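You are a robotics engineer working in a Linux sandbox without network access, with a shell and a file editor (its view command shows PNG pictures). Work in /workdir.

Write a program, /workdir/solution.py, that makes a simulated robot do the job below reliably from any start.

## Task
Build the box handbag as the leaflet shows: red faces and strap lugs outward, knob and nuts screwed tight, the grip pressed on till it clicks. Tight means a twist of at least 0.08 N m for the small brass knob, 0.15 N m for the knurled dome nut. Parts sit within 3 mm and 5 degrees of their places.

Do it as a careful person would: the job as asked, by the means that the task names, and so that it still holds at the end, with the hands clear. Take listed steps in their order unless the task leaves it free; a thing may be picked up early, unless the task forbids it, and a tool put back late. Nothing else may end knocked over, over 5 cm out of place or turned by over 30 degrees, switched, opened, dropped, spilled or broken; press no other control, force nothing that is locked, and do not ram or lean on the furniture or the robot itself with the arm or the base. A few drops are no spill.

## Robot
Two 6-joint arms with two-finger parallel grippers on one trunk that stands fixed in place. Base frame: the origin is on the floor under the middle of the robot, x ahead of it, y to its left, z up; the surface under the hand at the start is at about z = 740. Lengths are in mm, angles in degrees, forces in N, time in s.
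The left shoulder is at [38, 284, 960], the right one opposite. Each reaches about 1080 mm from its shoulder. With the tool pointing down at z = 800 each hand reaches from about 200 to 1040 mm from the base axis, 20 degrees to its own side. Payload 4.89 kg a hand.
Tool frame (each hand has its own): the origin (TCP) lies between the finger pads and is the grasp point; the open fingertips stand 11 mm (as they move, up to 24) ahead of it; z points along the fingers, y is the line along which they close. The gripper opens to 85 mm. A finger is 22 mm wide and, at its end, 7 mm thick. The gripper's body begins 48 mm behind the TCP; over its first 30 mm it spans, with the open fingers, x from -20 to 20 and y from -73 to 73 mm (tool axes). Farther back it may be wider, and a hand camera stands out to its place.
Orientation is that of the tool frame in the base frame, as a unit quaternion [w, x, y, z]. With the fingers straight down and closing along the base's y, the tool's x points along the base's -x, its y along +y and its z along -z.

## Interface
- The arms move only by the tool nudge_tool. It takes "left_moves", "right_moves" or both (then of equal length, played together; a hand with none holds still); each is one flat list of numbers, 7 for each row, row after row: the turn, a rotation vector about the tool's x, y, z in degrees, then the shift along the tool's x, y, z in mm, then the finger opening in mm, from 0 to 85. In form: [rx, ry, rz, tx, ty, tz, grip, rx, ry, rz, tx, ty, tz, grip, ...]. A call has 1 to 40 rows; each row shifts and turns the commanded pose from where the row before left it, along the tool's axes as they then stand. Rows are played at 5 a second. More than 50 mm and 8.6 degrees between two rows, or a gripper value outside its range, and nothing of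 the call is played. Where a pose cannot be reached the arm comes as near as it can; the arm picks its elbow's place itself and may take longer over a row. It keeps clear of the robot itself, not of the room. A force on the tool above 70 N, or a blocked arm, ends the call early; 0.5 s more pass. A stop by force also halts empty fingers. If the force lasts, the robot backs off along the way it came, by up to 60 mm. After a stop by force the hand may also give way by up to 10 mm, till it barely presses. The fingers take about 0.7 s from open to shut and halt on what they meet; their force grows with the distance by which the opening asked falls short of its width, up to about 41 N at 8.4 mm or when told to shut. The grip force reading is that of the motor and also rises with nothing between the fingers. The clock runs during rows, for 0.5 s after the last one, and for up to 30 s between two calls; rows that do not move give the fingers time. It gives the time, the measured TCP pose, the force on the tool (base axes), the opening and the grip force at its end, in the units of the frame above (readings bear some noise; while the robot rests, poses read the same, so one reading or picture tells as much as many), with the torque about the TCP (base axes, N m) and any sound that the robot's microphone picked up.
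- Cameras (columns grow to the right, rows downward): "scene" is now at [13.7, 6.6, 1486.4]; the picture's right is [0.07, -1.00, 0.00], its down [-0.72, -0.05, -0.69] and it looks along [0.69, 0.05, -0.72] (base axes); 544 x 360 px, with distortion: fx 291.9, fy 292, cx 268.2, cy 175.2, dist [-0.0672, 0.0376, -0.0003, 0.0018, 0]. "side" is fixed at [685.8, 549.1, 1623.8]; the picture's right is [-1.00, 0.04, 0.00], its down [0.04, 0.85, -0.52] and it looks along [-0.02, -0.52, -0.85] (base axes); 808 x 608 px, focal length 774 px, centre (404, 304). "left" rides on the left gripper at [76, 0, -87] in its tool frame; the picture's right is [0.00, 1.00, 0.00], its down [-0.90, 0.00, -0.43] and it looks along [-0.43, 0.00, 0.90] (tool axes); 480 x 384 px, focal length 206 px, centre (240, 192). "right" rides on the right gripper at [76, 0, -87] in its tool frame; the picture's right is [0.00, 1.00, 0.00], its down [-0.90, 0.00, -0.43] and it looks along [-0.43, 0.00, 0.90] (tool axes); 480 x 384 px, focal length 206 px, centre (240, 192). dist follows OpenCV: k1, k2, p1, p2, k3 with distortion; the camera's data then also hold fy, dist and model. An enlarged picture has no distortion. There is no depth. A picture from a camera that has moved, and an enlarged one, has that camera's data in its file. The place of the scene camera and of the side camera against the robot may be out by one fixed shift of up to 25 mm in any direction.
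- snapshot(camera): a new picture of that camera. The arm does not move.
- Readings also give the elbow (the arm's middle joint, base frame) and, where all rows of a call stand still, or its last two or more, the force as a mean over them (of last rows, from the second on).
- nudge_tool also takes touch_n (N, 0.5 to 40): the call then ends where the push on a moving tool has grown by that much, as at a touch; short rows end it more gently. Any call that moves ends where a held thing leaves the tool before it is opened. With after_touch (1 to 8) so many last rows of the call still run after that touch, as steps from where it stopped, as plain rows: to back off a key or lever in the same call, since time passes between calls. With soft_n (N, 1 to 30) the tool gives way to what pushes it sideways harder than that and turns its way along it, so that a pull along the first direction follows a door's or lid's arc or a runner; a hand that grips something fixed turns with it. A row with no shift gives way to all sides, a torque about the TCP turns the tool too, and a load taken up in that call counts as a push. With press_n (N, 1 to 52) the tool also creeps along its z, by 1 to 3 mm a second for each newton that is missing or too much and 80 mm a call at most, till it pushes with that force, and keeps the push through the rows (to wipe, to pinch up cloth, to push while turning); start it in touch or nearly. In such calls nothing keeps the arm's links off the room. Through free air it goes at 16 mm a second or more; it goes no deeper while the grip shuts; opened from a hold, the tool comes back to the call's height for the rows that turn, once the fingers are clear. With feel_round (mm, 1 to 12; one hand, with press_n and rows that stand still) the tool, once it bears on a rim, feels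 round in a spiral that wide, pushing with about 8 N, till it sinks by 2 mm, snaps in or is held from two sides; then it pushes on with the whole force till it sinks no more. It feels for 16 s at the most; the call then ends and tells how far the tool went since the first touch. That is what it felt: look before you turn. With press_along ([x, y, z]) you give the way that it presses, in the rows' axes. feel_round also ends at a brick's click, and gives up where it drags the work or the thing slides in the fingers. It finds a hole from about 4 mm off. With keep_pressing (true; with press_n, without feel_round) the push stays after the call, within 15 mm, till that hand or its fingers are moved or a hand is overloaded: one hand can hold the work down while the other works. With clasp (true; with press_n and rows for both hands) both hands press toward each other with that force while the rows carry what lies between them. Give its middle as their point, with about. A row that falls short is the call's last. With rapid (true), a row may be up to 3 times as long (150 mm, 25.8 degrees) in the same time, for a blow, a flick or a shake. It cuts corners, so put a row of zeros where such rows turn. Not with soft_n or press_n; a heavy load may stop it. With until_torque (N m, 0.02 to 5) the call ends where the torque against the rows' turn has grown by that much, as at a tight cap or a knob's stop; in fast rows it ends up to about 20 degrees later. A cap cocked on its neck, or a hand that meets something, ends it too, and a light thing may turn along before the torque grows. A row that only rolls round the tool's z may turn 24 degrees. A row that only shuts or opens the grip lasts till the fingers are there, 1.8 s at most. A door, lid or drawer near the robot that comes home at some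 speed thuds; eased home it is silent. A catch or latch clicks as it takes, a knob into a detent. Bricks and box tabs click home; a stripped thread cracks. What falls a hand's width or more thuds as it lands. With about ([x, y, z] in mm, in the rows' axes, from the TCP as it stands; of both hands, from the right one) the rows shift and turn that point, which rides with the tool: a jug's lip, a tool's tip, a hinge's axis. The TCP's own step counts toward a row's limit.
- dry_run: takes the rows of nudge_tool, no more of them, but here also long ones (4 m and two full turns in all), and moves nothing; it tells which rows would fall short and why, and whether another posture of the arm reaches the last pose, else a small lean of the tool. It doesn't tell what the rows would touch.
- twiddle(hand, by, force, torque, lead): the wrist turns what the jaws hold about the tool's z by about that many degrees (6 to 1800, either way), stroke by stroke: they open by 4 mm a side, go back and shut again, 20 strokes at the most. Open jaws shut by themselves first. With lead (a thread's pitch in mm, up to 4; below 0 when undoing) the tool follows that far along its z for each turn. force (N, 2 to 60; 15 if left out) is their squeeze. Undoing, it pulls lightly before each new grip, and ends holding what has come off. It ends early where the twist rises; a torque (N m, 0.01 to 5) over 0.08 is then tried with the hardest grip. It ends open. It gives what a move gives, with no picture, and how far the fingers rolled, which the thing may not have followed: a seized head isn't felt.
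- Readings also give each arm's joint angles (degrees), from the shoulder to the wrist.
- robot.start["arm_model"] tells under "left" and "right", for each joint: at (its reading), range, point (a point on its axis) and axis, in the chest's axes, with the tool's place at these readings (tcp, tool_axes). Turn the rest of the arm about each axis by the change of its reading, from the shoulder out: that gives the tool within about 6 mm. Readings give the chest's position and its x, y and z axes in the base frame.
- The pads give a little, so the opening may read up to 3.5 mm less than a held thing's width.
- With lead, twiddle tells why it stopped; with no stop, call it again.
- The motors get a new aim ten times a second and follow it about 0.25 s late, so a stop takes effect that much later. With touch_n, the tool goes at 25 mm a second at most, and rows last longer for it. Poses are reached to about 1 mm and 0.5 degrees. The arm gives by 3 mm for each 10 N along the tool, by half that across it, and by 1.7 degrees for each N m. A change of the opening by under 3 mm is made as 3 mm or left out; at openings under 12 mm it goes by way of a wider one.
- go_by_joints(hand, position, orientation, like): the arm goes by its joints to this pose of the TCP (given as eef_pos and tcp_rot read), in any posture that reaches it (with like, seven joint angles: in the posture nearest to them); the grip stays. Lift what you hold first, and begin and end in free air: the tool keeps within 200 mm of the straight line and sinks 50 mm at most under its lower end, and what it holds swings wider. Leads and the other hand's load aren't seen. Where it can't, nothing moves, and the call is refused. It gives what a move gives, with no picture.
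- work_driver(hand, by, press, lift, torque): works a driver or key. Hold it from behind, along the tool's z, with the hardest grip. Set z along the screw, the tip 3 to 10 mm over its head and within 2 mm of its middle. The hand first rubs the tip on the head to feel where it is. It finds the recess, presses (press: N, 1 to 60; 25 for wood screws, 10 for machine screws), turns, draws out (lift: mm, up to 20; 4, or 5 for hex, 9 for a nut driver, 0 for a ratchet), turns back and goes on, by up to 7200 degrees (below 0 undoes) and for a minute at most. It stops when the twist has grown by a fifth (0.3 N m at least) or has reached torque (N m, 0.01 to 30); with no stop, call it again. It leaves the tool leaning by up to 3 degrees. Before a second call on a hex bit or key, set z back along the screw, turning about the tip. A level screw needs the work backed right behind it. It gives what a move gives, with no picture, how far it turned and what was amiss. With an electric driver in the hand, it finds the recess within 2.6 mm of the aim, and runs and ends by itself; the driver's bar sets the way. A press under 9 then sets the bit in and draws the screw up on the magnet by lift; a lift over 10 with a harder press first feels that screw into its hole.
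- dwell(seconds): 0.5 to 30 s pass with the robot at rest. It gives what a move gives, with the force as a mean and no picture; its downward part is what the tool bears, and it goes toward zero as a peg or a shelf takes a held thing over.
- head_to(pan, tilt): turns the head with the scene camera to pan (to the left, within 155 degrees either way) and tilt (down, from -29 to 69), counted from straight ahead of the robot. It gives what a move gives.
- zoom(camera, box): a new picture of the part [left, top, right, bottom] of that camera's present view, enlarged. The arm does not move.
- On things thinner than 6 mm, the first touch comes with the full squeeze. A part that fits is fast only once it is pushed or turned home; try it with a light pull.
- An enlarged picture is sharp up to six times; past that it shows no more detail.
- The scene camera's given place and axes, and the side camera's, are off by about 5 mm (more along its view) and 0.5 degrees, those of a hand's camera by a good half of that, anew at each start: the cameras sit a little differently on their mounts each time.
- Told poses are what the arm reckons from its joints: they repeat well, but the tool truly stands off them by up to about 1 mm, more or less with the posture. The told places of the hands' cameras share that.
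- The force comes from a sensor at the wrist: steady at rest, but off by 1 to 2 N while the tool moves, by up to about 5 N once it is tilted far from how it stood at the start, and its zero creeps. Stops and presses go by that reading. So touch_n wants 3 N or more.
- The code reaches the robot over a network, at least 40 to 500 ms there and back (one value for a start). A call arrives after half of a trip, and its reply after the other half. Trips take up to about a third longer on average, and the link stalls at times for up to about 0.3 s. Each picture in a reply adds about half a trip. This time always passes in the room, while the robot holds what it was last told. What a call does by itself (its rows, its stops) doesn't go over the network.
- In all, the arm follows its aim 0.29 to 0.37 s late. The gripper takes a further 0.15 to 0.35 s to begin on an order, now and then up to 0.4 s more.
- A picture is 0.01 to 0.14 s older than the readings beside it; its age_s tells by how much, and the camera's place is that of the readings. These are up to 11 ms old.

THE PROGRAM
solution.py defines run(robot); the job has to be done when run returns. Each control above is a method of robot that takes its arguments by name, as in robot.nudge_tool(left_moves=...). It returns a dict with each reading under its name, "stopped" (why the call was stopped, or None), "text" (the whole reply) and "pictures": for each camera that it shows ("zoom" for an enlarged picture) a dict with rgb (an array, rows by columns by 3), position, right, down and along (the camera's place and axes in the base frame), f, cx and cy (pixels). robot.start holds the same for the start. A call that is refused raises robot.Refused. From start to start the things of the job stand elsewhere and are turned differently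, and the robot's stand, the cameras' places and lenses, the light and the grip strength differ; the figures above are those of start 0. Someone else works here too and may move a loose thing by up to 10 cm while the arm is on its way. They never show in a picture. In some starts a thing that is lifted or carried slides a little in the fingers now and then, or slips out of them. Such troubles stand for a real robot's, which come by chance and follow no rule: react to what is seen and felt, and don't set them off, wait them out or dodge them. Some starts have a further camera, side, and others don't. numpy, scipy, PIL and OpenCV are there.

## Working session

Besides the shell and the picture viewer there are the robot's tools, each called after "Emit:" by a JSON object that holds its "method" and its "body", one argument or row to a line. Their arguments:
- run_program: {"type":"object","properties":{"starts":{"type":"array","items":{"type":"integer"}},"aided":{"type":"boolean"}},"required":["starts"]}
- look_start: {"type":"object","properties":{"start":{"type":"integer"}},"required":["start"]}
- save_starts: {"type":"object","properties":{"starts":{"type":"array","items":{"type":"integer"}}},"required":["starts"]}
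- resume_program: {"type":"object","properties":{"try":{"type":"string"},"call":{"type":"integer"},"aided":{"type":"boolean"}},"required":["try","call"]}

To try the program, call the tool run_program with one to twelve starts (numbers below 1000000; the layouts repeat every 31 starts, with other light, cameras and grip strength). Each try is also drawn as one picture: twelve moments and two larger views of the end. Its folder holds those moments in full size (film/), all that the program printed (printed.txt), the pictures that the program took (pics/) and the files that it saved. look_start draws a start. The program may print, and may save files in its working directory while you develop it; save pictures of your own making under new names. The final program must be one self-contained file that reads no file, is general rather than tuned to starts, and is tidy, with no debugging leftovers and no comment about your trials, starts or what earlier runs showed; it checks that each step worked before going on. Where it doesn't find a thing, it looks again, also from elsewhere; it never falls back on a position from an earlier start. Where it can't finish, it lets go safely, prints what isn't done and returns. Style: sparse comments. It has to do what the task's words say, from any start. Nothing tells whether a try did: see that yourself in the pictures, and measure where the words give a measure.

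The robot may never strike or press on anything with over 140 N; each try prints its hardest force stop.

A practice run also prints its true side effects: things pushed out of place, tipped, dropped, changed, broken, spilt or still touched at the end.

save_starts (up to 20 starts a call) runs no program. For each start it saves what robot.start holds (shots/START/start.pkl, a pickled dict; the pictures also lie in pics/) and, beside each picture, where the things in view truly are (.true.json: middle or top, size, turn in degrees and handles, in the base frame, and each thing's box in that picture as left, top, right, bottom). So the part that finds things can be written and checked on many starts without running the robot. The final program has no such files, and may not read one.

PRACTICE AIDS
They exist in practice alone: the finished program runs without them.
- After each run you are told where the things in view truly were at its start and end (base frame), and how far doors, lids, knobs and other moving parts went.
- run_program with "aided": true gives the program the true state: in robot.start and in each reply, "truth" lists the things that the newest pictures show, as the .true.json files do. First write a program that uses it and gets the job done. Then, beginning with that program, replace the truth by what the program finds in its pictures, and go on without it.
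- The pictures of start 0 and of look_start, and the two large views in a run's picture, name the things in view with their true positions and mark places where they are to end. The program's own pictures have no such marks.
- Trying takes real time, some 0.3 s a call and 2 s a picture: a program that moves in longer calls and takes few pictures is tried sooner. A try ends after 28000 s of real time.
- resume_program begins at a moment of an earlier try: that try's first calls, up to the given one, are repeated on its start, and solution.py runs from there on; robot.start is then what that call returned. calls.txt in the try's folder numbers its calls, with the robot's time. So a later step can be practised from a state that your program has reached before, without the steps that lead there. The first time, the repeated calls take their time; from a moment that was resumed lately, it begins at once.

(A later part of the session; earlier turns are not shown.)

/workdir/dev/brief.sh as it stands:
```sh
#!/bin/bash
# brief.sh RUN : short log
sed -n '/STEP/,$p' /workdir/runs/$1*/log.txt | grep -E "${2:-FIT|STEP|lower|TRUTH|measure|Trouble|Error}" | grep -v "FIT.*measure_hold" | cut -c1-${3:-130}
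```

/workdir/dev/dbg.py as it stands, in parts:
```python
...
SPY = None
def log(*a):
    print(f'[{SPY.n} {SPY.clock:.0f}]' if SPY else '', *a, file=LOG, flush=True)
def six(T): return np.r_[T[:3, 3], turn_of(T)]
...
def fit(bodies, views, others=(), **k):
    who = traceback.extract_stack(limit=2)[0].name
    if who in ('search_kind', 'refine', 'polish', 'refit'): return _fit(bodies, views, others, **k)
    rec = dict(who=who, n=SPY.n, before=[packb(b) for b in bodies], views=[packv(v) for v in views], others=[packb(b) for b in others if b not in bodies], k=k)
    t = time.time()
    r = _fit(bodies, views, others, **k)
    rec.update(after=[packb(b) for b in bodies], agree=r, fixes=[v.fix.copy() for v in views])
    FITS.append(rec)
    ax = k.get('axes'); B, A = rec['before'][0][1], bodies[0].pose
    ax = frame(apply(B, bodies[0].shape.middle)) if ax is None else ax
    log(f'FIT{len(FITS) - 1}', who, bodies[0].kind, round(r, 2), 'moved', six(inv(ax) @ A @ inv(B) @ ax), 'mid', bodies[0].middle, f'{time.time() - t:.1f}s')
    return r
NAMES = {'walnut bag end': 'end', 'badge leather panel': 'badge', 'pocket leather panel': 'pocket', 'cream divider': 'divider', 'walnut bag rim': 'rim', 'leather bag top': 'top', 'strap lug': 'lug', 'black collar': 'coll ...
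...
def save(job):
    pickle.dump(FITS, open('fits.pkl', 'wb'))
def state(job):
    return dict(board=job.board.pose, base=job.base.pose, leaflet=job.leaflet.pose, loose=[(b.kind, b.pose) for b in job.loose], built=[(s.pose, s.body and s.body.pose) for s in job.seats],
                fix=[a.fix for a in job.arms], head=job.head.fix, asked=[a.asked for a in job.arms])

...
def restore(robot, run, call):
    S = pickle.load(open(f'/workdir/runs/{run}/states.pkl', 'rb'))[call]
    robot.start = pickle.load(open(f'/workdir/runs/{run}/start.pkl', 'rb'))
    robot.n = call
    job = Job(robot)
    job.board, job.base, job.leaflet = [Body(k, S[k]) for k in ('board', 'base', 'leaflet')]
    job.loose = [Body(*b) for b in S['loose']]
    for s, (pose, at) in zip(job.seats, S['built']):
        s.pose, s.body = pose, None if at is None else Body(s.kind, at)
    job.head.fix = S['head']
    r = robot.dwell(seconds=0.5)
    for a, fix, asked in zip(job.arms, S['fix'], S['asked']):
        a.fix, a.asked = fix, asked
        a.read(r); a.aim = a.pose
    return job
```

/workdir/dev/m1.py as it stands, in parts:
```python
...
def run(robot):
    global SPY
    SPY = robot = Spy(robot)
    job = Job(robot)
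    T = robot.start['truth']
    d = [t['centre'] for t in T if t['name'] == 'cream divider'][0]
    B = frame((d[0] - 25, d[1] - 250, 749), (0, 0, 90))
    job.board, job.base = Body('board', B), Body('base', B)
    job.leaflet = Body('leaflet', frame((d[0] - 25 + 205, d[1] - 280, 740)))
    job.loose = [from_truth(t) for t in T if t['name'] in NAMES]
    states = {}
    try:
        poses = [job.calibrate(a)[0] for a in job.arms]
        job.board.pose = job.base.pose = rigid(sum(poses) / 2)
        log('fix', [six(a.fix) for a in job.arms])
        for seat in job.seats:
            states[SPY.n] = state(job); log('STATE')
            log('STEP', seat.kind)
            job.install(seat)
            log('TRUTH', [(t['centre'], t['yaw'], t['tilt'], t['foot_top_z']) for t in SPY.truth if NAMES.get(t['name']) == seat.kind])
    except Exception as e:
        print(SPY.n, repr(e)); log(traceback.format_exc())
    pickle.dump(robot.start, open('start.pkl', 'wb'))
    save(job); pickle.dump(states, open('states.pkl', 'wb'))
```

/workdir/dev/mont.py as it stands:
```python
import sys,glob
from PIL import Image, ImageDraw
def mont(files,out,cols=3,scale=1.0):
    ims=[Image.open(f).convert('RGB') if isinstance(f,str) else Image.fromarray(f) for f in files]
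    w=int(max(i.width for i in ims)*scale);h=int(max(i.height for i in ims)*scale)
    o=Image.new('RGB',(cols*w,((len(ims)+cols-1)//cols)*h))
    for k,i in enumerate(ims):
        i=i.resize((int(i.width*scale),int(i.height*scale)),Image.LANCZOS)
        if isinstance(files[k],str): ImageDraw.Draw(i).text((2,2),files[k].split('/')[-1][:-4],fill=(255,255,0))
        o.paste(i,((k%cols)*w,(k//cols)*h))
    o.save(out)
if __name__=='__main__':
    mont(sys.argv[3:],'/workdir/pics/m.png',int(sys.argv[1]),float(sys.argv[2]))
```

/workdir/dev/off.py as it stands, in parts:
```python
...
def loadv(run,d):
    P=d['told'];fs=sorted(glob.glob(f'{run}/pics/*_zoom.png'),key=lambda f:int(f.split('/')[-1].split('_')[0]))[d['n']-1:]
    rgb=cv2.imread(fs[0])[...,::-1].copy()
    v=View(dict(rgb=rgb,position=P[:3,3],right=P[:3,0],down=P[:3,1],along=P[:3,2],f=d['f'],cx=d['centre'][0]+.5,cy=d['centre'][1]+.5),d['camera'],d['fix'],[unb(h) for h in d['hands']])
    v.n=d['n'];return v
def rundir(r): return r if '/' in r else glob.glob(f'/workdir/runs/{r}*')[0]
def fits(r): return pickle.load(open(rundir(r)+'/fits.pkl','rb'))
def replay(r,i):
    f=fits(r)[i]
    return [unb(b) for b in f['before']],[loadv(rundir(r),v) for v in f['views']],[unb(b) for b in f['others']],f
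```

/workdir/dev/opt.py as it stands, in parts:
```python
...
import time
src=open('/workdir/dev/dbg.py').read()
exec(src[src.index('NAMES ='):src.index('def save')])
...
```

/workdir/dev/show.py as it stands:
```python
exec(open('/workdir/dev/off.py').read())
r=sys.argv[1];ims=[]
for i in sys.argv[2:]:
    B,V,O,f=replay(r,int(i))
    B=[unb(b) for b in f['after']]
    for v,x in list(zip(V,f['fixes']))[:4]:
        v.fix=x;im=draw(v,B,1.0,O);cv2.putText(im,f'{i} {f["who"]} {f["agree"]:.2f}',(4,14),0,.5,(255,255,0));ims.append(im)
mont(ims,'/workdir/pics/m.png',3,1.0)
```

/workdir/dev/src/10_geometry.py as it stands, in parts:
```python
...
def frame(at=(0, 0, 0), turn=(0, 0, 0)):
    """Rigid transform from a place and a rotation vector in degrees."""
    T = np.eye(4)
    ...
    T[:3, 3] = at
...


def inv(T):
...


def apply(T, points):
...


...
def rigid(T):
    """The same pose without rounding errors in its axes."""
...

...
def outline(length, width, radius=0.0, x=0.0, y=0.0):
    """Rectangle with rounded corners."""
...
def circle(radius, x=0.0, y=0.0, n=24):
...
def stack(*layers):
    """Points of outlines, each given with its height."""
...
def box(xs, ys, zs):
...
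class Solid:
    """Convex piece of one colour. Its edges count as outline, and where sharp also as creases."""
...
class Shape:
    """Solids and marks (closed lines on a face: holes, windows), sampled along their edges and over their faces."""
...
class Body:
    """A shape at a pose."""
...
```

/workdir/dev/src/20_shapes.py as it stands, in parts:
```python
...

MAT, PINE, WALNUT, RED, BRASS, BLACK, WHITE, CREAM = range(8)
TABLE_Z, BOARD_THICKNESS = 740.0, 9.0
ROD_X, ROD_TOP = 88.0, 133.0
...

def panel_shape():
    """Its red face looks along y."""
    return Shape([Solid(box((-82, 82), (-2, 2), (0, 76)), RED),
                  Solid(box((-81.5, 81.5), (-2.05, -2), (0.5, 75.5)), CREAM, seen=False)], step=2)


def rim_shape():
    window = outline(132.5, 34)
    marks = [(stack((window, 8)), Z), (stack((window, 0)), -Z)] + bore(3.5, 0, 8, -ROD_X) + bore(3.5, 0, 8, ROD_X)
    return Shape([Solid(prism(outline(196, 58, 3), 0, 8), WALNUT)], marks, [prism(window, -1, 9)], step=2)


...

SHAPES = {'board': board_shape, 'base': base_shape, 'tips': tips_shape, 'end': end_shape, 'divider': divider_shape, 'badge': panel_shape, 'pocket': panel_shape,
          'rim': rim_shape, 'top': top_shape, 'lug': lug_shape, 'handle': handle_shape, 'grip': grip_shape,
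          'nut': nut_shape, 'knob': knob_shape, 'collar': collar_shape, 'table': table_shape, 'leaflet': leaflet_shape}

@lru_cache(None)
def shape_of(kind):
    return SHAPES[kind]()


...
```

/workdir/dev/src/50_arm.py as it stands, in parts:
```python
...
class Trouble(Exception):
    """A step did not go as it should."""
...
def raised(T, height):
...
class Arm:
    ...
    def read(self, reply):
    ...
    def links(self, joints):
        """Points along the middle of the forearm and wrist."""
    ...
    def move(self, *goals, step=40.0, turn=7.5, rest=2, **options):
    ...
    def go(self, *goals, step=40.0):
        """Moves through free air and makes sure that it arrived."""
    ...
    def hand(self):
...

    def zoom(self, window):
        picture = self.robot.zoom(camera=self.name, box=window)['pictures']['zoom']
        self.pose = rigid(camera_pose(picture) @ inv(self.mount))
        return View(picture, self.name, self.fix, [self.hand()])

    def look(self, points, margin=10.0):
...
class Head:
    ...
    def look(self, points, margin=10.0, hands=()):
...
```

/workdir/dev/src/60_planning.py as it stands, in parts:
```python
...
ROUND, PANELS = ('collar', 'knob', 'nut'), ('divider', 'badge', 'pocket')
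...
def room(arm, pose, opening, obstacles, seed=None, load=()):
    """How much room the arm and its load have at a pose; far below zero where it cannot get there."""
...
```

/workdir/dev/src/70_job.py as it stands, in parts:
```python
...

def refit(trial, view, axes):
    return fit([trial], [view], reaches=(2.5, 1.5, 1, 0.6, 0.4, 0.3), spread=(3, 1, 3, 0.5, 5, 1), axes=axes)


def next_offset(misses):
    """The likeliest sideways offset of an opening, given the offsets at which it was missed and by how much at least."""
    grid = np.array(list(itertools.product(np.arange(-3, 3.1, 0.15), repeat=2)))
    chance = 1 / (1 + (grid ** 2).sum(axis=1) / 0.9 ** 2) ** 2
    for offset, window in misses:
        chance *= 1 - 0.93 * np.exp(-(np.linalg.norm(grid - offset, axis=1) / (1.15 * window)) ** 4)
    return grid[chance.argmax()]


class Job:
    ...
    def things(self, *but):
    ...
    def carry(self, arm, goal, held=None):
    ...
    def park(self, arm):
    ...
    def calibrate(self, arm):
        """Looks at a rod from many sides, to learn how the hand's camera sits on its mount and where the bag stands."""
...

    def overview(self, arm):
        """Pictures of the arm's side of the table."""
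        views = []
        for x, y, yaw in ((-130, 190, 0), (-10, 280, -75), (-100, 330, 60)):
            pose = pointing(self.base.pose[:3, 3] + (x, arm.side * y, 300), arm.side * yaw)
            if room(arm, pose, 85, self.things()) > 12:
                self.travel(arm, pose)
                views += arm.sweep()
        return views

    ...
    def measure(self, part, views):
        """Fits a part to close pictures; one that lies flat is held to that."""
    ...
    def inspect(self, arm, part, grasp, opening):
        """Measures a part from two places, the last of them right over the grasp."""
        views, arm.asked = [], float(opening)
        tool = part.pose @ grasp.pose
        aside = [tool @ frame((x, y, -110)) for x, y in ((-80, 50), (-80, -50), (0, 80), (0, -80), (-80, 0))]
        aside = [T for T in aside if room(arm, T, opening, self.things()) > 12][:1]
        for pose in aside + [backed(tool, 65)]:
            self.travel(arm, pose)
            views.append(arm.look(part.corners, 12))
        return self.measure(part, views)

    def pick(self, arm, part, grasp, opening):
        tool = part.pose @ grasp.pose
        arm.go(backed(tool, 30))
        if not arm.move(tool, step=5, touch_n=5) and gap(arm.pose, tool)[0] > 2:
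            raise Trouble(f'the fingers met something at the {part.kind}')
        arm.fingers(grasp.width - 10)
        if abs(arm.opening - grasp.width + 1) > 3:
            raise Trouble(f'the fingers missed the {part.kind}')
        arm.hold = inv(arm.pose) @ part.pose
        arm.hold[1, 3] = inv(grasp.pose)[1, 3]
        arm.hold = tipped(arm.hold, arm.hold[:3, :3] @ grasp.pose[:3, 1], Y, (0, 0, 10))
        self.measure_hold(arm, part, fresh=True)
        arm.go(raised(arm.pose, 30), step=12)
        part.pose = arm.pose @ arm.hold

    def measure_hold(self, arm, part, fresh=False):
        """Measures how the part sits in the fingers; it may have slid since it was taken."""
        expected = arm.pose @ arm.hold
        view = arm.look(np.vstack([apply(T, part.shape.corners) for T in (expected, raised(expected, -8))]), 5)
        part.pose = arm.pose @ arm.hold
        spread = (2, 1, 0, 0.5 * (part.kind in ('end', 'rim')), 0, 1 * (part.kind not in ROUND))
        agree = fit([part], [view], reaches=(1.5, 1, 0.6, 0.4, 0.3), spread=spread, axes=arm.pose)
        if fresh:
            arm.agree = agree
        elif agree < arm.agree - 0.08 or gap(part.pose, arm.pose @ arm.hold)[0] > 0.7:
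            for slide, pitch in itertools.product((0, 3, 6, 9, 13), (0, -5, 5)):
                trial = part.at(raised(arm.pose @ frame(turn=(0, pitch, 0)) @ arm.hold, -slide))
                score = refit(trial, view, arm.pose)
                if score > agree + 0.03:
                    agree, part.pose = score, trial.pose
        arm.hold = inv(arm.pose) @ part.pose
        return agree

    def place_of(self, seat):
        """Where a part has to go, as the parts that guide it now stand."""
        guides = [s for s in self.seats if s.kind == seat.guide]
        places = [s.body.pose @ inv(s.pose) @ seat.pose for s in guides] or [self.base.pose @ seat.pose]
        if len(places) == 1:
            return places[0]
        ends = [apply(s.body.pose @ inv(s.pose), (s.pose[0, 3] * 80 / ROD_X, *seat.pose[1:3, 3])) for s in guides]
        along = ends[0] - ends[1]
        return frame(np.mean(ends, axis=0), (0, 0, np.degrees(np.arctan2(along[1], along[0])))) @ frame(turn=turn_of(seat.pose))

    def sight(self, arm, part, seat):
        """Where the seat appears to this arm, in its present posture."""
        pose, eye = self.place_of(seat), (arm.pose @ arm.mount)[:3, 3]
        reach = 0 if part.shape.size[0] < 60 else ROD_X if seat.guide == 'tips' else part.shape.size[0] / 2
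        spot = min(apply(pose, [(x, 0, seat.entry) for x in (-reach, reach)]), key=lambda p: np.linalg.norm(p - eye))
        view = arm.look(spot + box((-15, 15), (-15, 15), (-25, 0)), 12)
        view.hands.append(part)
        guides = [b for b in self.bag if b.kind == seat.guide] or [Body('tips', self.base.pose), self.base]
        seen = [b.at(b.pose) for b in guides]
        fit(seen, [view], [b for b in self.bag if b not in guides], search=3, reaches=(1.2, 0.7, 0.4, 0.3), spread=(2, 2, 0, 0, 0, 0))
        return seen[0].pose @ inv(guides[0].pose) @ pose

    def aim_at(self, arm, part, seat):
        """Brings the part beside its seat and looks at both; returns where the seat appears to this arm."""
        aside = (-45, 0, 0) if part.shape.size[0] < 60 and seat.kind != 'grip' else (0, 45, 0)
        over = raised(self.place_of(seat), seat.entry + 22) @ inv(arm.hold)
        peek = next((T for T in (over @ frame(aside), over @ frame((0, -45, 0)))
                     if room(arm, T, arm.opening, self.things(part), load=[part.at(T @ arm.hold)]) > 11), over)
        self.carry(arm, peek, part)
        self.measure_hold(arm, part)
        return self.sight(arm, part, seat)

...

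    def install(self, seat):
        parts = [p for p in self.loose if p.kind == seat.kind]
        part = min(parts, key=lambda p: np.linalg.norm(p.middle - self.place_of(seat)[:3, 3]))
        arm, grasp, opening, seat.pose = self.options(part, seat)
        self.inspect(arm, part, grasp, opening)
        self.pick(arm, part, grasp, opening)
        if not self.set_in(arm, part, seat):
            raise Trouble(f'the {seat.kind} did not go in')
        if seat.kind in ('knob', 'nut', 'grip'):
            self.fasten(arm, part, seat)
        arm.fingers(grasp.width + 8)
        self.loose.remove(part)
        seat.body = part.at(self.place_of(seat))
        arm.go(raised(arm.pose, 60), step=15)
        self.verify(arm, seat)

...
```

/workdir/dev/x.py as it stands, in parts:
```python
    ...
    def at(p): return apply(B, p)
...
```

View /workdir/pics/m.png

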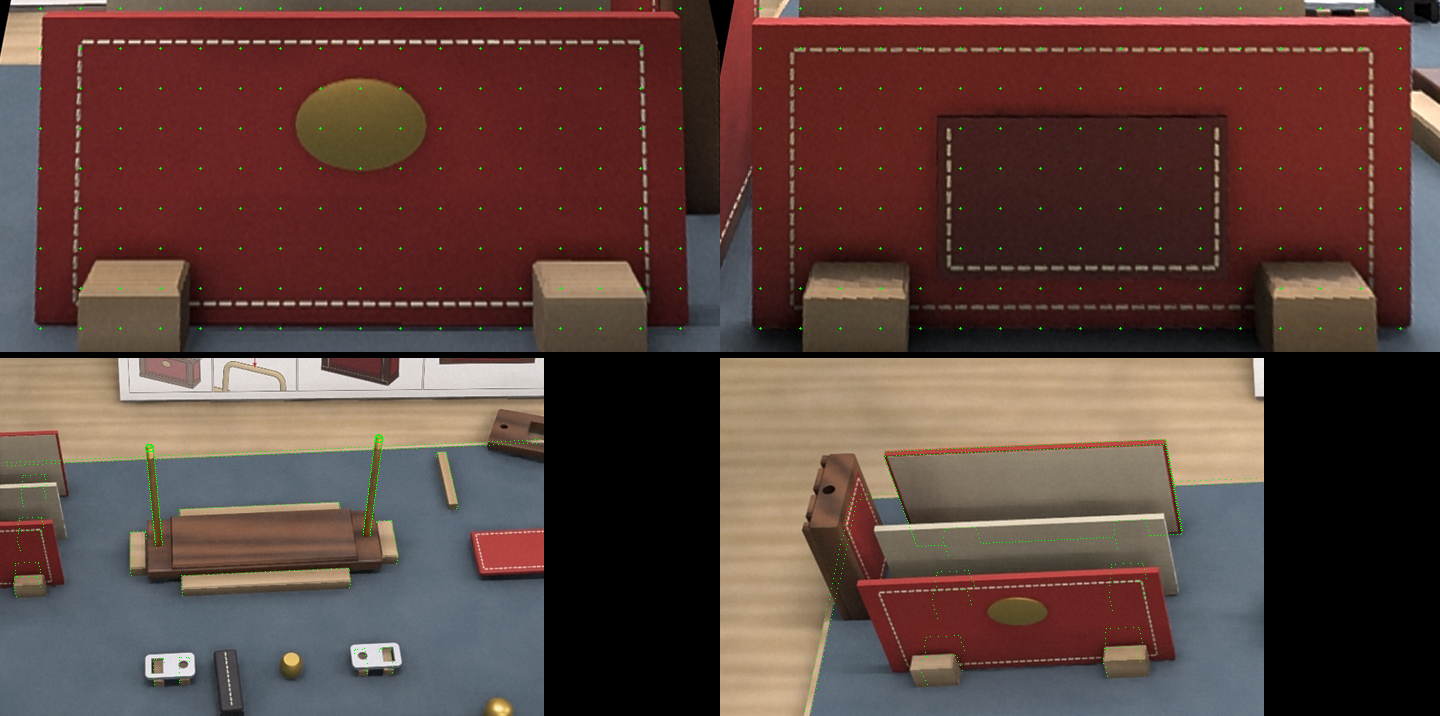

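```bash
cd /workdir; python3 - <<'EOF'
import re
def sub(f,a,b,n=1):
    s=open(f).read(); assert a in s,(f,a); open(f,'w').write(s.replace(a,b,n))
f='dev/src/20_shapes.py'
s=open(f).read()
a=s.index('def panel_shape'); b=s.index('def rim_shape')
s=s[:a]+'''def panel_shape(patch, colour):
    """Its red face, with the seam and the badge or pocket, looks along y."""
    def upright(shape, y, z):
        return np.c_[shape[:, 0], np.full(len(shape), y), shape[:, 1] + z]

    shape, z = patch
    return Shape([Solid(box((-82, 82), (-2, 2), (0, 76)), RED),
                  Solid(box((-81.5, 81.5), (-2.05, -2), (0.5, 75.5)), CREAM, seen=False),
                  Solid(np.vstack([upright(shape, y, z) for y in (2, 2.4)]), colour, seen=False)],
                 [(upright(shape, 2.45, z), Y)] + [(upright(outline(144 + d, 64 + d), 2, 38), Y) for d in (-1.1, 1.1)], step=2)


def badge_shape():
    return panel_shape((circle(1) * (16.5, 11.5), 51), BRASS)


def pocket_shape():
    return panel_shape((outline(72, 40), 33), MAROON)


'''+s[b:]
s=s.replace("BLACK, WHITE, CREAM = range(8)","BLACK, WHITE, CREAM, MAROON = range(9)")
a=s.index("SHAPES = {"); b=s.index("@lru_cache(None)\ndef shape_of")
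s=s[:a]+'''def link_shape():
    ball = [(62 * np.cos(t), 62 * np.sin(t)) for t in np.radians((-70, -25, 25, 70))]
    return Shape([Solid(stack(*[(circle(r, n=8), z) for r, z in ball]), WHITE, seen=False)])


'''+s[b:]
s=s.replace("return SHAPES[kind]()","return globals()[kind + '_shape']()")
open(f,'w').write(s)

sub('dev/src/50_arm.py','''    def zoom(self, window):
        picture''','''    def bulk(self):
        return [self.hand()] + [Body('link', frame(point)) for point in self.links(self.joints)[::2]]

    def zoom(self, window):
        picture''')

f='dev/src/70_job.py'
s=open(f).read()
a=s.index('    def measure_hold'); b=s.index('    def place_of')
s=s[:a]+'''    def measure_hold(self, arm, part, afar=()):
        """Measures how the part sits in the fingers; it may have slid since it was taken."""
        part.pose = arm.pose @ arm.hold
        views = [arm.look(np.vstack([part.corners, part.corners - 8 * Z]), 5), *afar]
        loose = 1.5 * bool(afar)
        spread = (2, 1, loose, 0.5 * (part.kind in ('end', 'rim')), loose * (part.kind not in ROUND), 1 * (part.kind not in ROUND))
        agree = fit([part], views, self.bag, reaches=(1.5, 1, 0.6, 0.4, 0.3), spread=spread, axes=arm.pose)
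        for slide, pitch in itertools.product((0, 3, 6, 9, 13), (0, -4, 4, -9, 9)) if afar else ():
            trial = part.at(raised(arm.pose @ frame(turn=(0, pitch, 0)) @ arm.hold, -slide))
            score = refit(trial, views, self.bag, arm.pose)
            if score > agree + 0.03:
                agree, part.pose = score, trial.pose
        arm.hold = inv(arm.pose) @ part.pose
        return agree

'''+s[b:]
a=s.index('def refit'); b=s.index('def next_offset')
s=s[:a]+'''def refit(trial, views, others, axes):
    return fit([trial], views, others, reaches=(2.5, 1.5, 0.8, 0.4, 0.3), spread=(3, 1, 3, 0.5, 5, 1), axes=axes)


'''+s[b:]
s=s.replace("self.measure_hold(arm, part, fresh=True)","self.measure_hold(arm, part)")
a=s.index('    def sight'); b=s.index('    def install')
s=s[:a]+'''    def from_afar(self, points, margin, marks):
        """A picture from the head, with its camera's place trimmed to the marks in it."""
        view = self.head.look(points, margin, [body for arm in self.arms for body in arm.bulk()])
        fit([b.at(b.pose) for b in marks], [view], self.loose, search=3, reaches=(1.5, 1, 0.6), spread=(0,) * 6,
            cameras={'scene': (2, 2, 0, 0, 0, 0)})
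        return view

    def sight(self, arm, part, seat):
        """By how much the bag appears shifted to this arm, in its present posture."""
        pose, eye = self.place_of(seat), (arm.pose @ arm.mount)[:3, 3]
        reach = 0 if part.shape.size[0] < 60 else ROD_X if seat.guide == 'tips' else part.shape.size[0] / 2
        spot = min(apply(pose, [(x, 0, seat.entry) for x in (-reach, reach)]), key=lambda p: np.linalg.norm(p - eye))
        view = arm.look(spot + box((-15, 15), (-15, 15), (-25, 0)), 12)
        view.hands.append(part)
        guides = [b for b in self.bag if b.kind == seat.guide] or [Body('tips', self.base.pose), self.base]
        seen = [b.at(b.pose) for b in guides]
        fit(seen, [view], [b for b in self.bag if b not in guides], search=3, reaches=(1.2, 0.7, 0.4, 0.3), spread=(2, 2, 0, 0, 0, 0))
        return seen[0].pose @ inv(guides[0].pose)

    def aim_at(self, arm, part, seat):
        """Brings the part beside its seat and looks at both; returns where the seat appears to this arm."""
        aside = (-45, 0, 0) if part.shape.size[0] < 60 and seat.kind != 'grip' else (0, 45, 0)
        over = raised(self.place_of(seat), seat.entry + 22) @ inv(arm.hold)
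        peek = next((T for T in (over @ frame(aside), over @ frame((0, -45, 0)))
                     if room(arm, T, arm.opening, self.things(part), load=[part.at(T @ arm.hold)]) > 11), over)
        self.carry(arm, peek, part)
        shift = self.sight(arm, part, seat)
        marks = [b.at(shift @ b.pose) for b in [Body('tips', self.base.pose), *self.bag]]
        self.measure_hold(arm, part, [self.from_afar(np.vstack([part.corners, self.base.corners]), 10, marks)])
        return shift @ self.place_of(seat)

    def lower(self, arm, part, pose, seat):
        """Lowers the part toward a pose till something bears it; returns how high it then stands over that pose."""
        tool, long = pose @ inv(arm.hold), part.shape.size[0] > 100
        step, force = (0.9, 3.5) if long else (1.6, 6)
        if part.kind in PANELS and arm.pose[2, 3] - tool[2, 3] > seat.entry:
            corner = np.array([82, 0, 0])
            tilted = [frame((0, 0, seat.entry + h)) @ pose @ frame(corner + x * X, (0, pitch, 0)) @ frame(-corner) @ inv(arm.hold)
                      for x, h, pitch in ((-1.4, 4, 3), (-1.4, -4.5, 3), (0.8, -4.5, 3), (0.8, -5, 0))]
            arm.move(tilted[0], step=5)
            if not arm.move(*tilted[1:], step=step, turn=0.3, rest=0, touch_n=force):
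                return seat.entry
        for floor, step, force in ((seat.entry + 3, 5, 6), (seat.entry - 15, step, force), (6, 4, 7), (-3, 1.5, 6)):
            goal = raised(tool, max(floor, -3))
            if goal[2, 3] < arm.pose[2, 3] - 1 and not arm.move(goal, step=step, rest=0, touch_n=force):
                break
        return arm.pose[2, 3] - tool[2, 3]

    def set_in(self, arm, part, seat):
        """Lowers the part into its seat, lifting it and trying a little aside where it catches."""
        home = {'top': 3.4, 'lug': 3.4, 'knob': 99, 'nut': 99, 'grip': 99}.get(seat.kind, 1.7)
        misses = []
        for _ in range(4):
            pose, offset = self.aim_at(arm, part, seat), next_offset(misses)
            arm.go(frame((*offset, seat.entry + 14)) @ pose @ inv(arm.hold), step=15)
            for _ in range(3 if part.kind in PANELS else 8):
                left = self.lower(arm, part, frame((*offset, 0)) @ pose, seat)
                part.pose = arm.pose @ arm.hold
                if left < home:
                    return
                misses.append([offset if part.kind in PANELS else (part.pose - pose)[:2, 3], 1.3 if left > seat.entry - 4 else 0.5, 0.93])
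                offset = next_offset(misses)
                arm.move(raised(arm.pose, 5 if left > seat.entry - 4 else 2), frame((*offset, left + 4)) @ pose @ inv(arm.hold), step=3)
            arm.go(raised(arm.pose, seat.entry + 12 - left), step=8)
            misses = [[offset, window, 0.6] for offset, window, _ in misses]
        raise Trouble(f'the {seat.kind} did not go in')

'''+s[b:]
s=s.replace('''        if not self.set_in(arm, part, seat):
            raise Trouble(f'the {seat.kind} did not go in')
''','''        self.set_in(arm, part, seat)
''')
s=s.replace('''    for offset, window in misses:
        chance *= 1 - 0.93 * np''','''    for offset, window, trust in misses:
        chance *= 1 - trust * np''')
s=s.replace('''    def overview(self, arm):''','''    def calibrate_head(self):
        views = [self.head.look(apply(self.base.pose, box(xs, (-120, 210), (0, ROD_TOP))), 5, [b for a in self.arms for b in a.bulk()])
                 for xs in ((-380, -100), (-140, 140), (100, 380))]
        marks = [Body(kind, self.base.pose) for kind in ('board', 'base', 'tips')]
        options = dict(spread=(0,) * 6, cameras={'scene': (15, 15, 15, 0.5, 0.5, 0.5)})
        fit(marks[:2], views, self.loose, search=30, reaches=(8, 5, 3, 2, 1.2), **options)
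        fit(marks, views, self.loose, reaches=(2, 1.2, 0.7, 0.5), **options)
        self.head.fix = views[0].fix

    def overview(self, arm):''')
s=s.replace('''        return self.measure(part, views)
''','''        return self.measure(part, views + [self.from_afar(part.corners, 40, [self.board])] * (part.kind in PANELS))
''')
open(f,'w').write(s)

s=open('dev/dbg.py').read()
s=s.replace("if who in ('search_kind', 'refine', 'polish', 'refit')","if who in ('search_kind', 'refine', 'polish', 'refit')")
open('dev/dbg.py','w').write(s)
s=open('dev/m1.py').read()
s=s.replace("    job = Job(robot)\n    T = robot","    if RESUME: return steps(robot, restore(robot, *RESUME))\n    job = Job(robot)\n    T = robot")
a=s.index("    states = {}")
s=s[:a]+'''    poses = [job.calibrate(a)[0] for a in job.arms]
    job.board.pose = job.base.pose = rigid(sum(poses) / 2)
    log('fix', [six(a.fix) for a in job.arms])
    steps(robot, job)
def steps(robot, job):
    states = {}
    try:
        if np.allclose(job.head.fix, np.eye(4)):
            for a in job.arms: job.park(a)
            job.calibrate_head()
        for seat in job.seats:
            if seat.body: continue
            states[SPY.n] = state(job); log('STATE')
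            log('STEP', seat.kind)
            job.install(seat)
            log('TRUTH', [(t['centre'], t['yaw'], t['tilt'], t['foot_top_z']) for t in SPY.truth if NAMES.get(t['name']) == seat.kind])
    except Exception as e:
        print(SPY.n, repr(e)); log(traceback.format_exc())
    pickle.dump(robot.start, open('start.pkl', 'wb'))
    save(job); pickle.dump(states, open('states.pkl', 'wb'))
RESUME = ('016_start1', 163)
'''
open('dev/m1.py','w').write(s)
EOF
sed -i 's/return self.measure(part, views + \[self.from_afar(part.corners, 40, \[self.board\])\] \* (part.kind in PANELS))/if part.kind in PANELS:\n            views.append(self.from_afar(part.corners, 40, [self.board]))\n        return self.measure(part, views)/' dev/src/70_job.py
python3 dev/build.py dbg.py m1.py; python3 -c "
exec(open('/workdir/dev/off.py').read())
for k in ('badge','pocket','link'): s=shape_of(k);print(k,s.size,len(s.edge))"
```

```text
badge [164.     4.45  76.  ] 952
pocket [164.     4.45  76.  ] 1016
link [112.38 112.38 116.52] 0
```

Emit:
{"method": "resume_program", "body": {
  "try": "016_start1",
  "call": 163,
  "aided": true
}}

```text
start 1: the program ran to its end; ended at 763 s after 223 calls; force stops 0; side effects: bb rim is still touched; picture: runs/018_start1/film.png
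truly, at the start (base frame, mm): walnut bag end middle [664.0, 307.0, 790.0], turned -92.0 degrees; walnut bag end middle [441.0, 271.0, 790.0], turned 160.0 degrees; badge leather panel middle [595.0, 200.0, 787.0], turned -90.0 degrees; cream divider middle [645.0, 200.0, 783.0], turned -90.0 degrees; pocket leather panel middle [697.0, 200.0, 787.0], turned 90.0 degrees; walnut bag rim middle [718.0, -365.0, 757.0], turned 68.0 degrees; leather bag top middle [600.0, -300.0, 758.0], turned -90.0 degrees; strap lug middle [500.0, 31.0, 759.0], turned 90.0 degrees; black collar middle [426.0, 57.0, 754.0], turned -146.0 degrees; strap lug middle [500.0, -131.0, 759.0], turned -90.0 degrees; black collar middle [446.0, 106.0, 754.0], turned 134.0 degrees; brass bag handle middle [467.0, -341.0, 779.0], turned -21.0 degrees; small brass knob middle [497.0, -64.0, 757.0], turned -155.0 degrees; black leather grip middle [482.0, -14.0, 757.0], turned -177.0 degrees; knurled dome nut middle [418.0, -77.0, 758.0], turned -130.0 degrees; knurled dome nut middle [444.0, -218.0, 758.0], turned 158.0 degrees
truly, at the end (base frame, mm): walnut bag end middle [619.0, 37.0, 806.0], turned 91.0 degrees; walnut bag end middle [619.0, -139.0, 806.0], turned -91.0 degrees; badge leather panel middle [598.0, -50.0, 808.0], turned -90.0 degrees; cream divider middle [620.0, -51.0, 804.0], turned -90.0 degrees; pocket leather panel middle [642.0, -50.0, 808.0], turned 90.0 degrees; walnut bag rim middle [619.0, -52.0, 901.0], turned 90.0 degrees; leather bag top middle [600.0, -300.0, 758.0], turned -90.0 degrees; strap lug middle [500.0, 31.0, 759.0], turned 90.0 degrees; black collar middle [426.0, 57.0, 754.0], turned -146.0 degrees; strap lug middle [500.0, -131.0, 759.0],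 turned -90.0 degrees; black collar middle [446.0, 106.0, 754.0], turned 134.0 degrees; brass bag handle middle [467.0, -341.0, 779.0], turned -21.0 degrees; small brass knob middle [497.0, -64.0, 757.0], turned -155.0 degrees; black leather grip middle [482.0, -14.0, 757.0], turned -177.0 degrees; knurled dome nut middle [418.0, -77.0, 758.0], turned -130.0 degrees; knurled dome nut middle [444.0, -218.0, 758.0], turned 158.0 degrees
386 Trouble('the rim did not go in')
```

```bash
cd /workdir; dev/brief.sh 018 "STEP|lower|TRUTH|twidd|Trouble|Error|hold \[|part|FIT.* measure " 420 | tail -90
```

```text
[168 306] STEP badge
[173 315] FIT3 measure badge 0.82 moved [ 2.12 -0.67  3.4  -0.04  1.5  -0.06] mid [596.92 199.33 790.4 ] 0.4s
[173 315] FIT4 measure badge 0.67 moved [ 0.26 -0.65  0.   -0.17 -0.   -0.08] mid [597.46 199.6  787.  ] 0.1s
[177 323] measure_hold 0.81 hold [-0.38 -0.21 -0.23  0.01  0.   -0.15]
[182 330] measure_hold 0.79 hold [-1.13 -0.21 -0.85  0.01  0.29 -0.33]
[188 352] lower 4.128128270053821
[191 357] lower 4.628128270053821
[194 362] lower 4.528128270053799
[200 370] measure_hold 0.78 hold [-1.27 -0.31 -1.4   0.01  0.23 -0.07]
[206 392] lower 4.977738744312205
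[209 397] lower 4.8777387443121825
[212 401] lower 5.277738744312273
[218 409] measure_hold 0.79 hold [-1.2  -0.3  -1.06  0.01  0.39 -0.18]
[224 432] lower 4.543091946707705
[227 437] lower 4.643091946707727
[230 442] lower 4.643091946707727
[236 450] measure_hold 0.84 hold [-0.9  -0.34  2.68 -0.24  0.45 -0.09]
[242 473] lower 0.7051148818767388
[248 481] TRUTH [([599.0, -49.0, 808.0], -90.0, 0, [770.0, 846.0])]
[248 481] STEP pocket
[253 489] FIT28 measure pocket 0.79 moved [ 0.02 -0.23  1.17  0.13  1.2  -0.05] mid [697.22 199.77 788.17] 0.3s
[253 489] FIT29 measure pocket 0.74 moved [ 0.01 -1.    0.01 -1.38 -0.    0.01] mid [697.13 199.76 787.  ] 0.1s
[257 497] measure_hold 0.89 hold [-0.48 -0.21  0.38 -0.01  0.37 -0.07]
[262 502] measure_hold 0.91 hold [-1.23 -0.22  0.35 -0.01  0.5  -0.08]
[268 525] lower -0.060198224821192525
[275 535] TRUTH [([644.0, -49.0, 808.0], 90.0, 0, [770.0, 846.0])]
[275 535] STEP rim
[280 549] FIT40 measure rim 0.96 moved [ 0.97 -0.26 -0.07 -0.13  9.79 -0.51] mid [ 718.97 -365.26  756.93] 0.2s
[284 556] measure_hold 0.82 hold [ 0.32  0.02 -0.35  0.56  0.06 -0.25]
[289 563] measure_hold 0.74 hold [-0.13 -1.02 -2.   -0.89  0.47  0.2 ]
[294 580] lower 2.3211527422859035
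[296 584] lower 2.2211527422858808
[298 587] lower 2.0211527422858353
[300 591] lower 1.9211527422858126
[302 595] lower 2.121152742285858
[304 599] lower 1.7211527422858808
[306 603] lower 2.2211527422858808
[308 607] lower 2.121152742285858
[314 613] measure_hold 0.74 hold [-0.1  -1.19 -2.15 -1.09  0.5   0.08]
[319 630] lower 2.3848852245311036
[321 633] lower 2.4848852245311264
[324 639] lower 2.284885224531081
[326 643] lower 2.3848852245311036
[328 647] lower 2.184885224531058
[330 651] lower 2.184885224531058
[332 654] lower 2.684885224531058
[334 658] lower 2.3848852245311036
[340 664] measure_hold 0.74 hold [-0.06 -1.27 -2.21 -1.27  0.51  0.09]
[345 681] lower 2.447928219910409
[347 685] lower 2.3479282199103864
[349 689] lower 2.147928219910341
[351 693] lower 2.2479282199103636
[353 697] lower 2.447928219910409
[355 701] lower 2.2479282199103636
[357 705] lower 2.447928219910409
[359 709] lower 2.047928219910432
[365 715] measure_hold 0.77 hold [-0.03 -1.12 -1.98 -1.45  0.55  0.1 ]
[370 731] lower 2.020179038053584
[372 735] lower 2.2201790380536295
[374 739] lower 2.520179038053584
[376 743] lower 2.4201790380535613
[378 747] lower 1.9201790380535613
[380 752] lower 1.9201790380535613
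[382 755] lower 1.9201790380535613
[384 759] lower 1.8201790380536522
    self.set_in(arm, part, seat)
    raise Trouble(f'the {seat.kind} did not go in')
<run_path>.Trouble: the rim did not go in
```

```bash
cd /workdir; for r in runs/01[0-9]_* runs/008_*; do echo $r $(stat -c %y $r/solution.py | cut -c12-19) $(stat -c %y $r | cut -c12-19) $(stat -c %y $r/film.png | cut -c12-19) $(tail -1 $r/calls.txt | cut -c1-50); done; sed -n '/STEP rim/,$p' runs/018_start1/log.txt | grep FIT | head -9 | cut -c1-140; python3 dev/show.py 018 3 45 44 40
```

```text
runs/010_start10 04:02:41 04:05:20 00:00:00 87 109.3 s nudge_tool
runs/010_start13 04:02:41 04:05:26 00:00:00 83 125.8 s nudge_tool
runs/011_start10 04:06:50 04:10:31 00:00:00 117 144.9 s nudge_tool
runs/011_start13 04:06:51 04:15:26 00:00:00 208 350.4 s nudge_tool
runs/012_start10 04:16:46 04:20:27 00:00:00 92 133.1 s nudge_tool
runs/013_start10 04:22:00 04:23:54 00:00:00 85 104.6 s zoom
runs/014_start10 04:24:19 04:27:00 00:00:00 157 193.1 s nudge_tool
runs/015_start10 04:29:14 04:34:50 00:00:00 164 226.9 s nudge_tool
runs/015_start13 04:29:14 04:38:52 00:00:00 253 417.4 s zoom
runs/016_start1 06:04:17 06:14:45 00:00:00 203 374.3 s nudge_tool
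runs/017_start1 07:27:00 07:28:32 00:00:00 75 120.9 s zoom
runs/018_start1 07:31:44 07:57:57 00:00:00 386 763.3 s nudge_tool
runs/008_start0 03:46:02 03:47:02 00:00:00 66 70.6 s nudge_tool
runs/008_start13 03:46:02 03:47:02 00:00:00 63 74.2 s nudge_tool
runs/008_start4 03:46:02 03:47:15 00:00:00 66 95.9 s nudge_tool
[280 549] FIT40 measure rim 0.96 moved [ 0.97 -0.26 -0.07 -0.13  9.79 -0.51] mid [ 718.97 -365.26  756.93] 0.2s
[284 556] FIT41 measure_hold rim 0.82 moved [ 0.03  0.14  0.    0.55  0.   -0.2 ] mid [ 719.09 -365.34  756.91] 0.0s
[287 563] FIT43 sight tips 0.87 moved [-0.53  0.06  0.   -0.    0.   -0.  ] mid [621.2  -49.82 880.5 ] 0.1s
[288 563] FIT44 from_afar tips 0.67 moved [ 0.  0. -0. -0.  0.  0.] mid [621.2  -49.82 880.5 ] 0.4s
[289 563] FIT45 measure_hold rim 0.74 moved [-0.44 -1.03 -1.64 -1.44  0.41  0.46] mid [577.35 -49.24 908.95] 0.1s
[312 613] FIT47 sight tips 0.88 moved [-0.77 -0.92  0.   -0.    0.   -0.  ] mid [620.96 -50.81 880.5 ] 0.1s
[313 613] FIT48 from_afar tips 0.7 moved [ 0. -0. -0. -0.  0.  0.] mid [620.96 -50.81 880.5 ] 0.4s
[314 613] FIT49 measure_hold rim 0.74 moved [-0.07 -0.17 -0.16 -0.2   0.03 -0.13] mid [577.08 -49.82 907.  ] 0.1s
[338 664] FIT51 sight tips 0.89 moved [-0.97 -1.07  0.   -0.    0.   -0.  ] mid [620.76 -50.96 880.5 ] 0.1s
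```

View /workdir/pics/m.png

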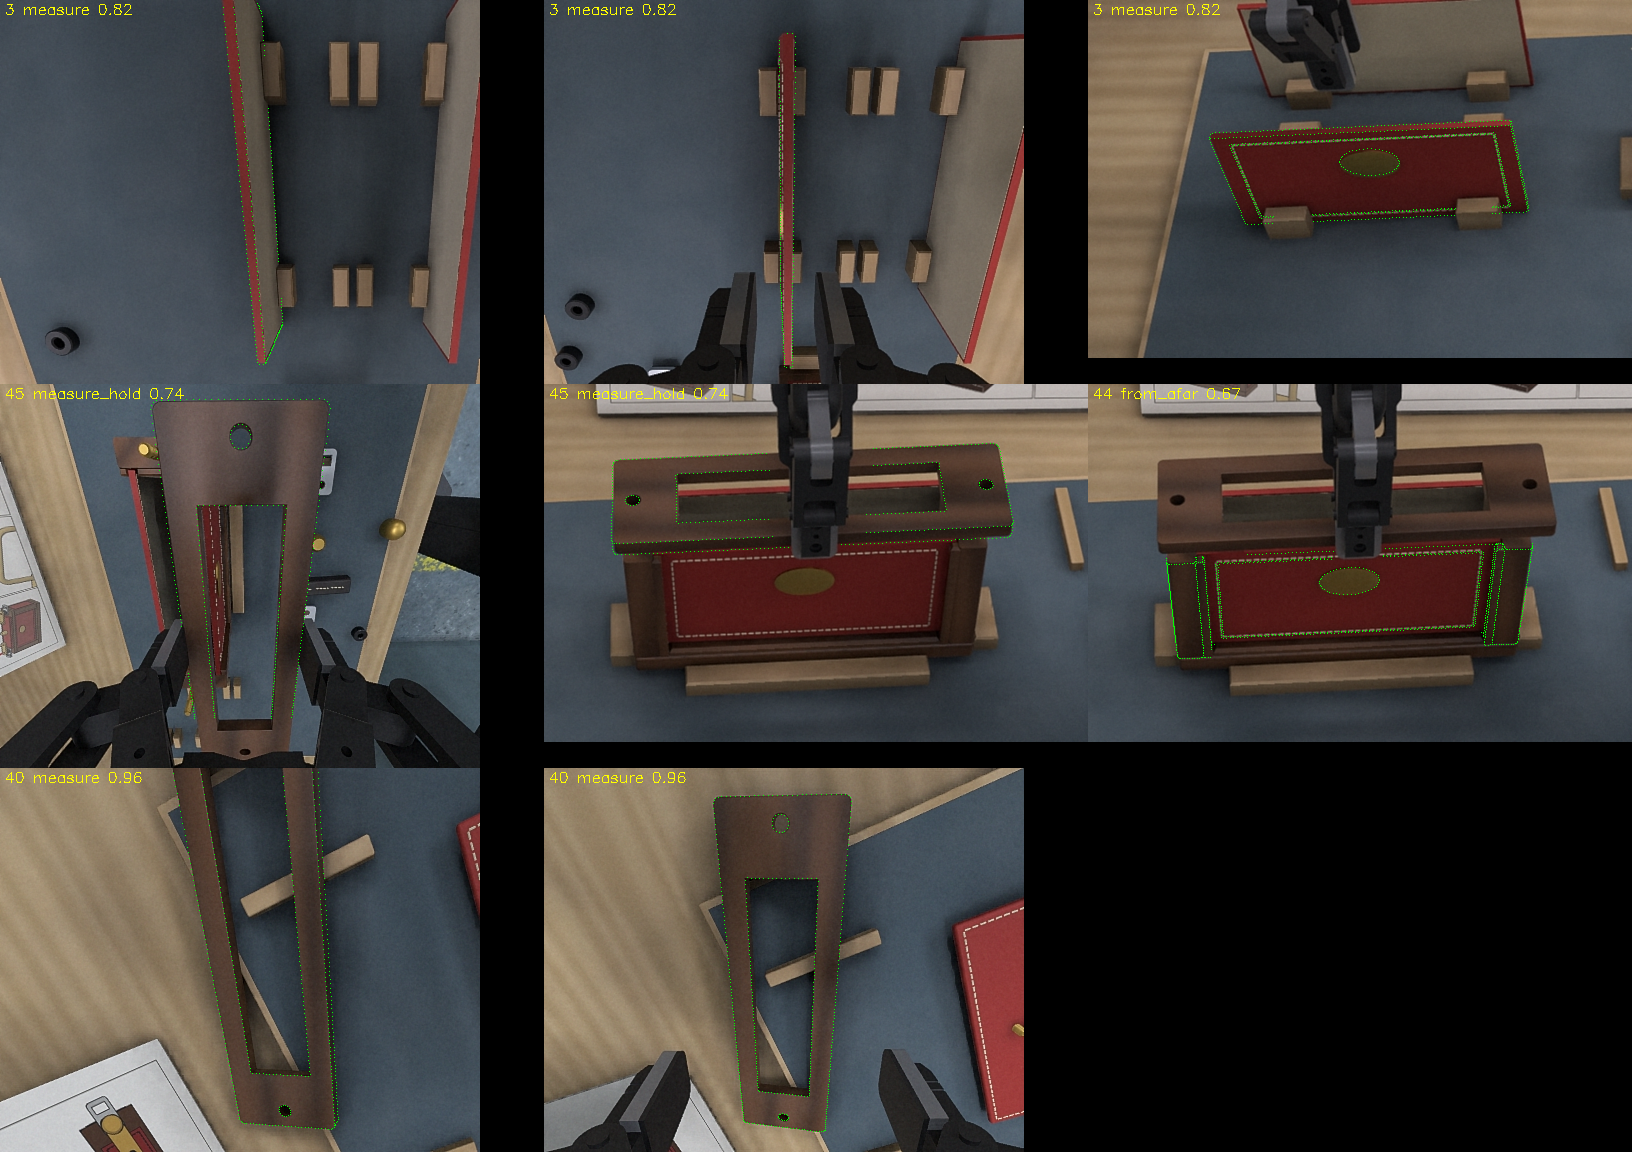

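```bash
cd /workdir; python3 - <<'EOF'
exec(open('/workdir/dev/off.py').read())
F=fits('018')
for i in (0,1,2,44): print(i,F[i]['who'],round(F[i]['agree'],2),six(F[i]['fixes'][0]))
r=rundir('017');D=pickle.load(open(r+'/views.pkl','rb'))
for d in D:d['n']+=1
S=pickle.load(open('/workdir/runs/016_start1/states.pkl','rb'))[65];B=S['base'];loose=[Body(*b) for b in S['loose']]
for use in ([2,3,4],[2],[2,3]):
  for w in (1,):
    V=[loadv(r,D[i]) for i in use]
    marks=[Body(k,B) for k in('board','base','tips')]
    o=dict(spread=(0,)*6,cameras={'scene':(15,15,15,.5,.5,.5)})
    fit(marks[:2],V,loose,search=30,reaches=(8,5,3,2,1.2),**o)
    for _ in range(3): a=fit(marks,V,loose,reaches=(2,1.2,.7,.5),**o);print(use,round(a,2),six(V[0].fix))
# rim with each calibration
good=V[0].fix
for name,fix in (('run',F[44]['views'][0]['fix']),('early',good)):
    Bs,Vs,O,f=replay('018',44);Vs[0].fix=fix
    fit(Bs,Vs,O,**f['k']);fx=Vs[0].fix
    Bs,Vs,O,f=replay('018',45);Vs[1].fix=fx;P=Bs[0].pose.copy();ax=f['k']['axes']
    a=fit(Bs,Vs,O,**f['k']);print(name,round(a,2),six(inv(ax)@Bs[0].pose@inv(P)@ax))
Bs,Vs,O,f=replay('018',45);P=Bs[0].pose.copy();a=fit(Bs,Vs[:1],O,**f['k']);print('hand',round(a,2),six(inv(ax)@Bs[0].pose@inv(P)@ax))
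Bs,Vs,O,f=replay('018',3);Vs[2].fix=good;print(fit(Bs,Vs,O,**f['k']),six(inv(B)@Bs[0].pose))
Bs,Vs,O,f=replay('018',3);Vs[2].fix=good;print(fit(Bs,Vs[2:],O,search=8,spread=(5,5,0,0,3,3),axes=frame(Bs[0].pose[:3,3])),six(inv(B)@Bs[0].pose))
EOF
```

```text
0 calibrate_head 0.62 [ -4.64 -26.51 -19.79  -0.85  -0.12  -0.04]
1 calibrate_head 0.61 [ -6.57 -27.53 -19.82  -0.92  -0.02  -0.07]
2 from_afar 0.59 [ -6.5  -26.82 -19.83  -0.92  -0.02  -0.07]
44 from_afar 0.67 [ -5.56 -25.09 -19.86  -0.92  -0.02  -0.07]
[2, 3, 4] 0.81 [ -4.04 -12.12 -22.67  -0.13  -0.12  -0.07]
[2, 3, 4] 0.81 [ -4.05 -12.12 -22.67  -0.13  -0.12  -0.07]
[2, 3, 4] 0.81 [ -4.05 -12.12 -22.67  -0.13  -0.11  -0.07]
[2] 0.81 [ -3.81 -14.26 -22.44  -0.25  -0.13  -0.06]
[2] 0.81 [ -3.79 -14.49 -22.5   -0.26  -0.13  -0.06]
[2] 0.81 [ -3.79 -14.5  -22.5   -0.26  -0.13  -0.06]
[2, 3] 0.79 [ -4.35 -13.77 -22.04  -0.22  -0.1   -0.08]
[2, 3] 0.79 [ -4.46 -14.09 -22.1   -0.24  -0.09  -0.08]
[2, 3] 0.79 [ -4.47 -14.1  -22.1   -0.24  -0.09  -0.08]
run 0.74 [-0.44 -1.03 -1.64 -1.44  0.41  0.46]
early 0.83 [-0.16 -0.47 -0.8  -0.59  0.26  0.25]
hand 0.75 [-0.22 -0.27 -0.27 -0.28  0.38  0.18]
0.8382354863704204 [250.13  24.64   0.95   1.59  -0.01   0.05]
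0.838898255041488 [250.49  23.26  -0.05   1.12  -0.     0.09]
```

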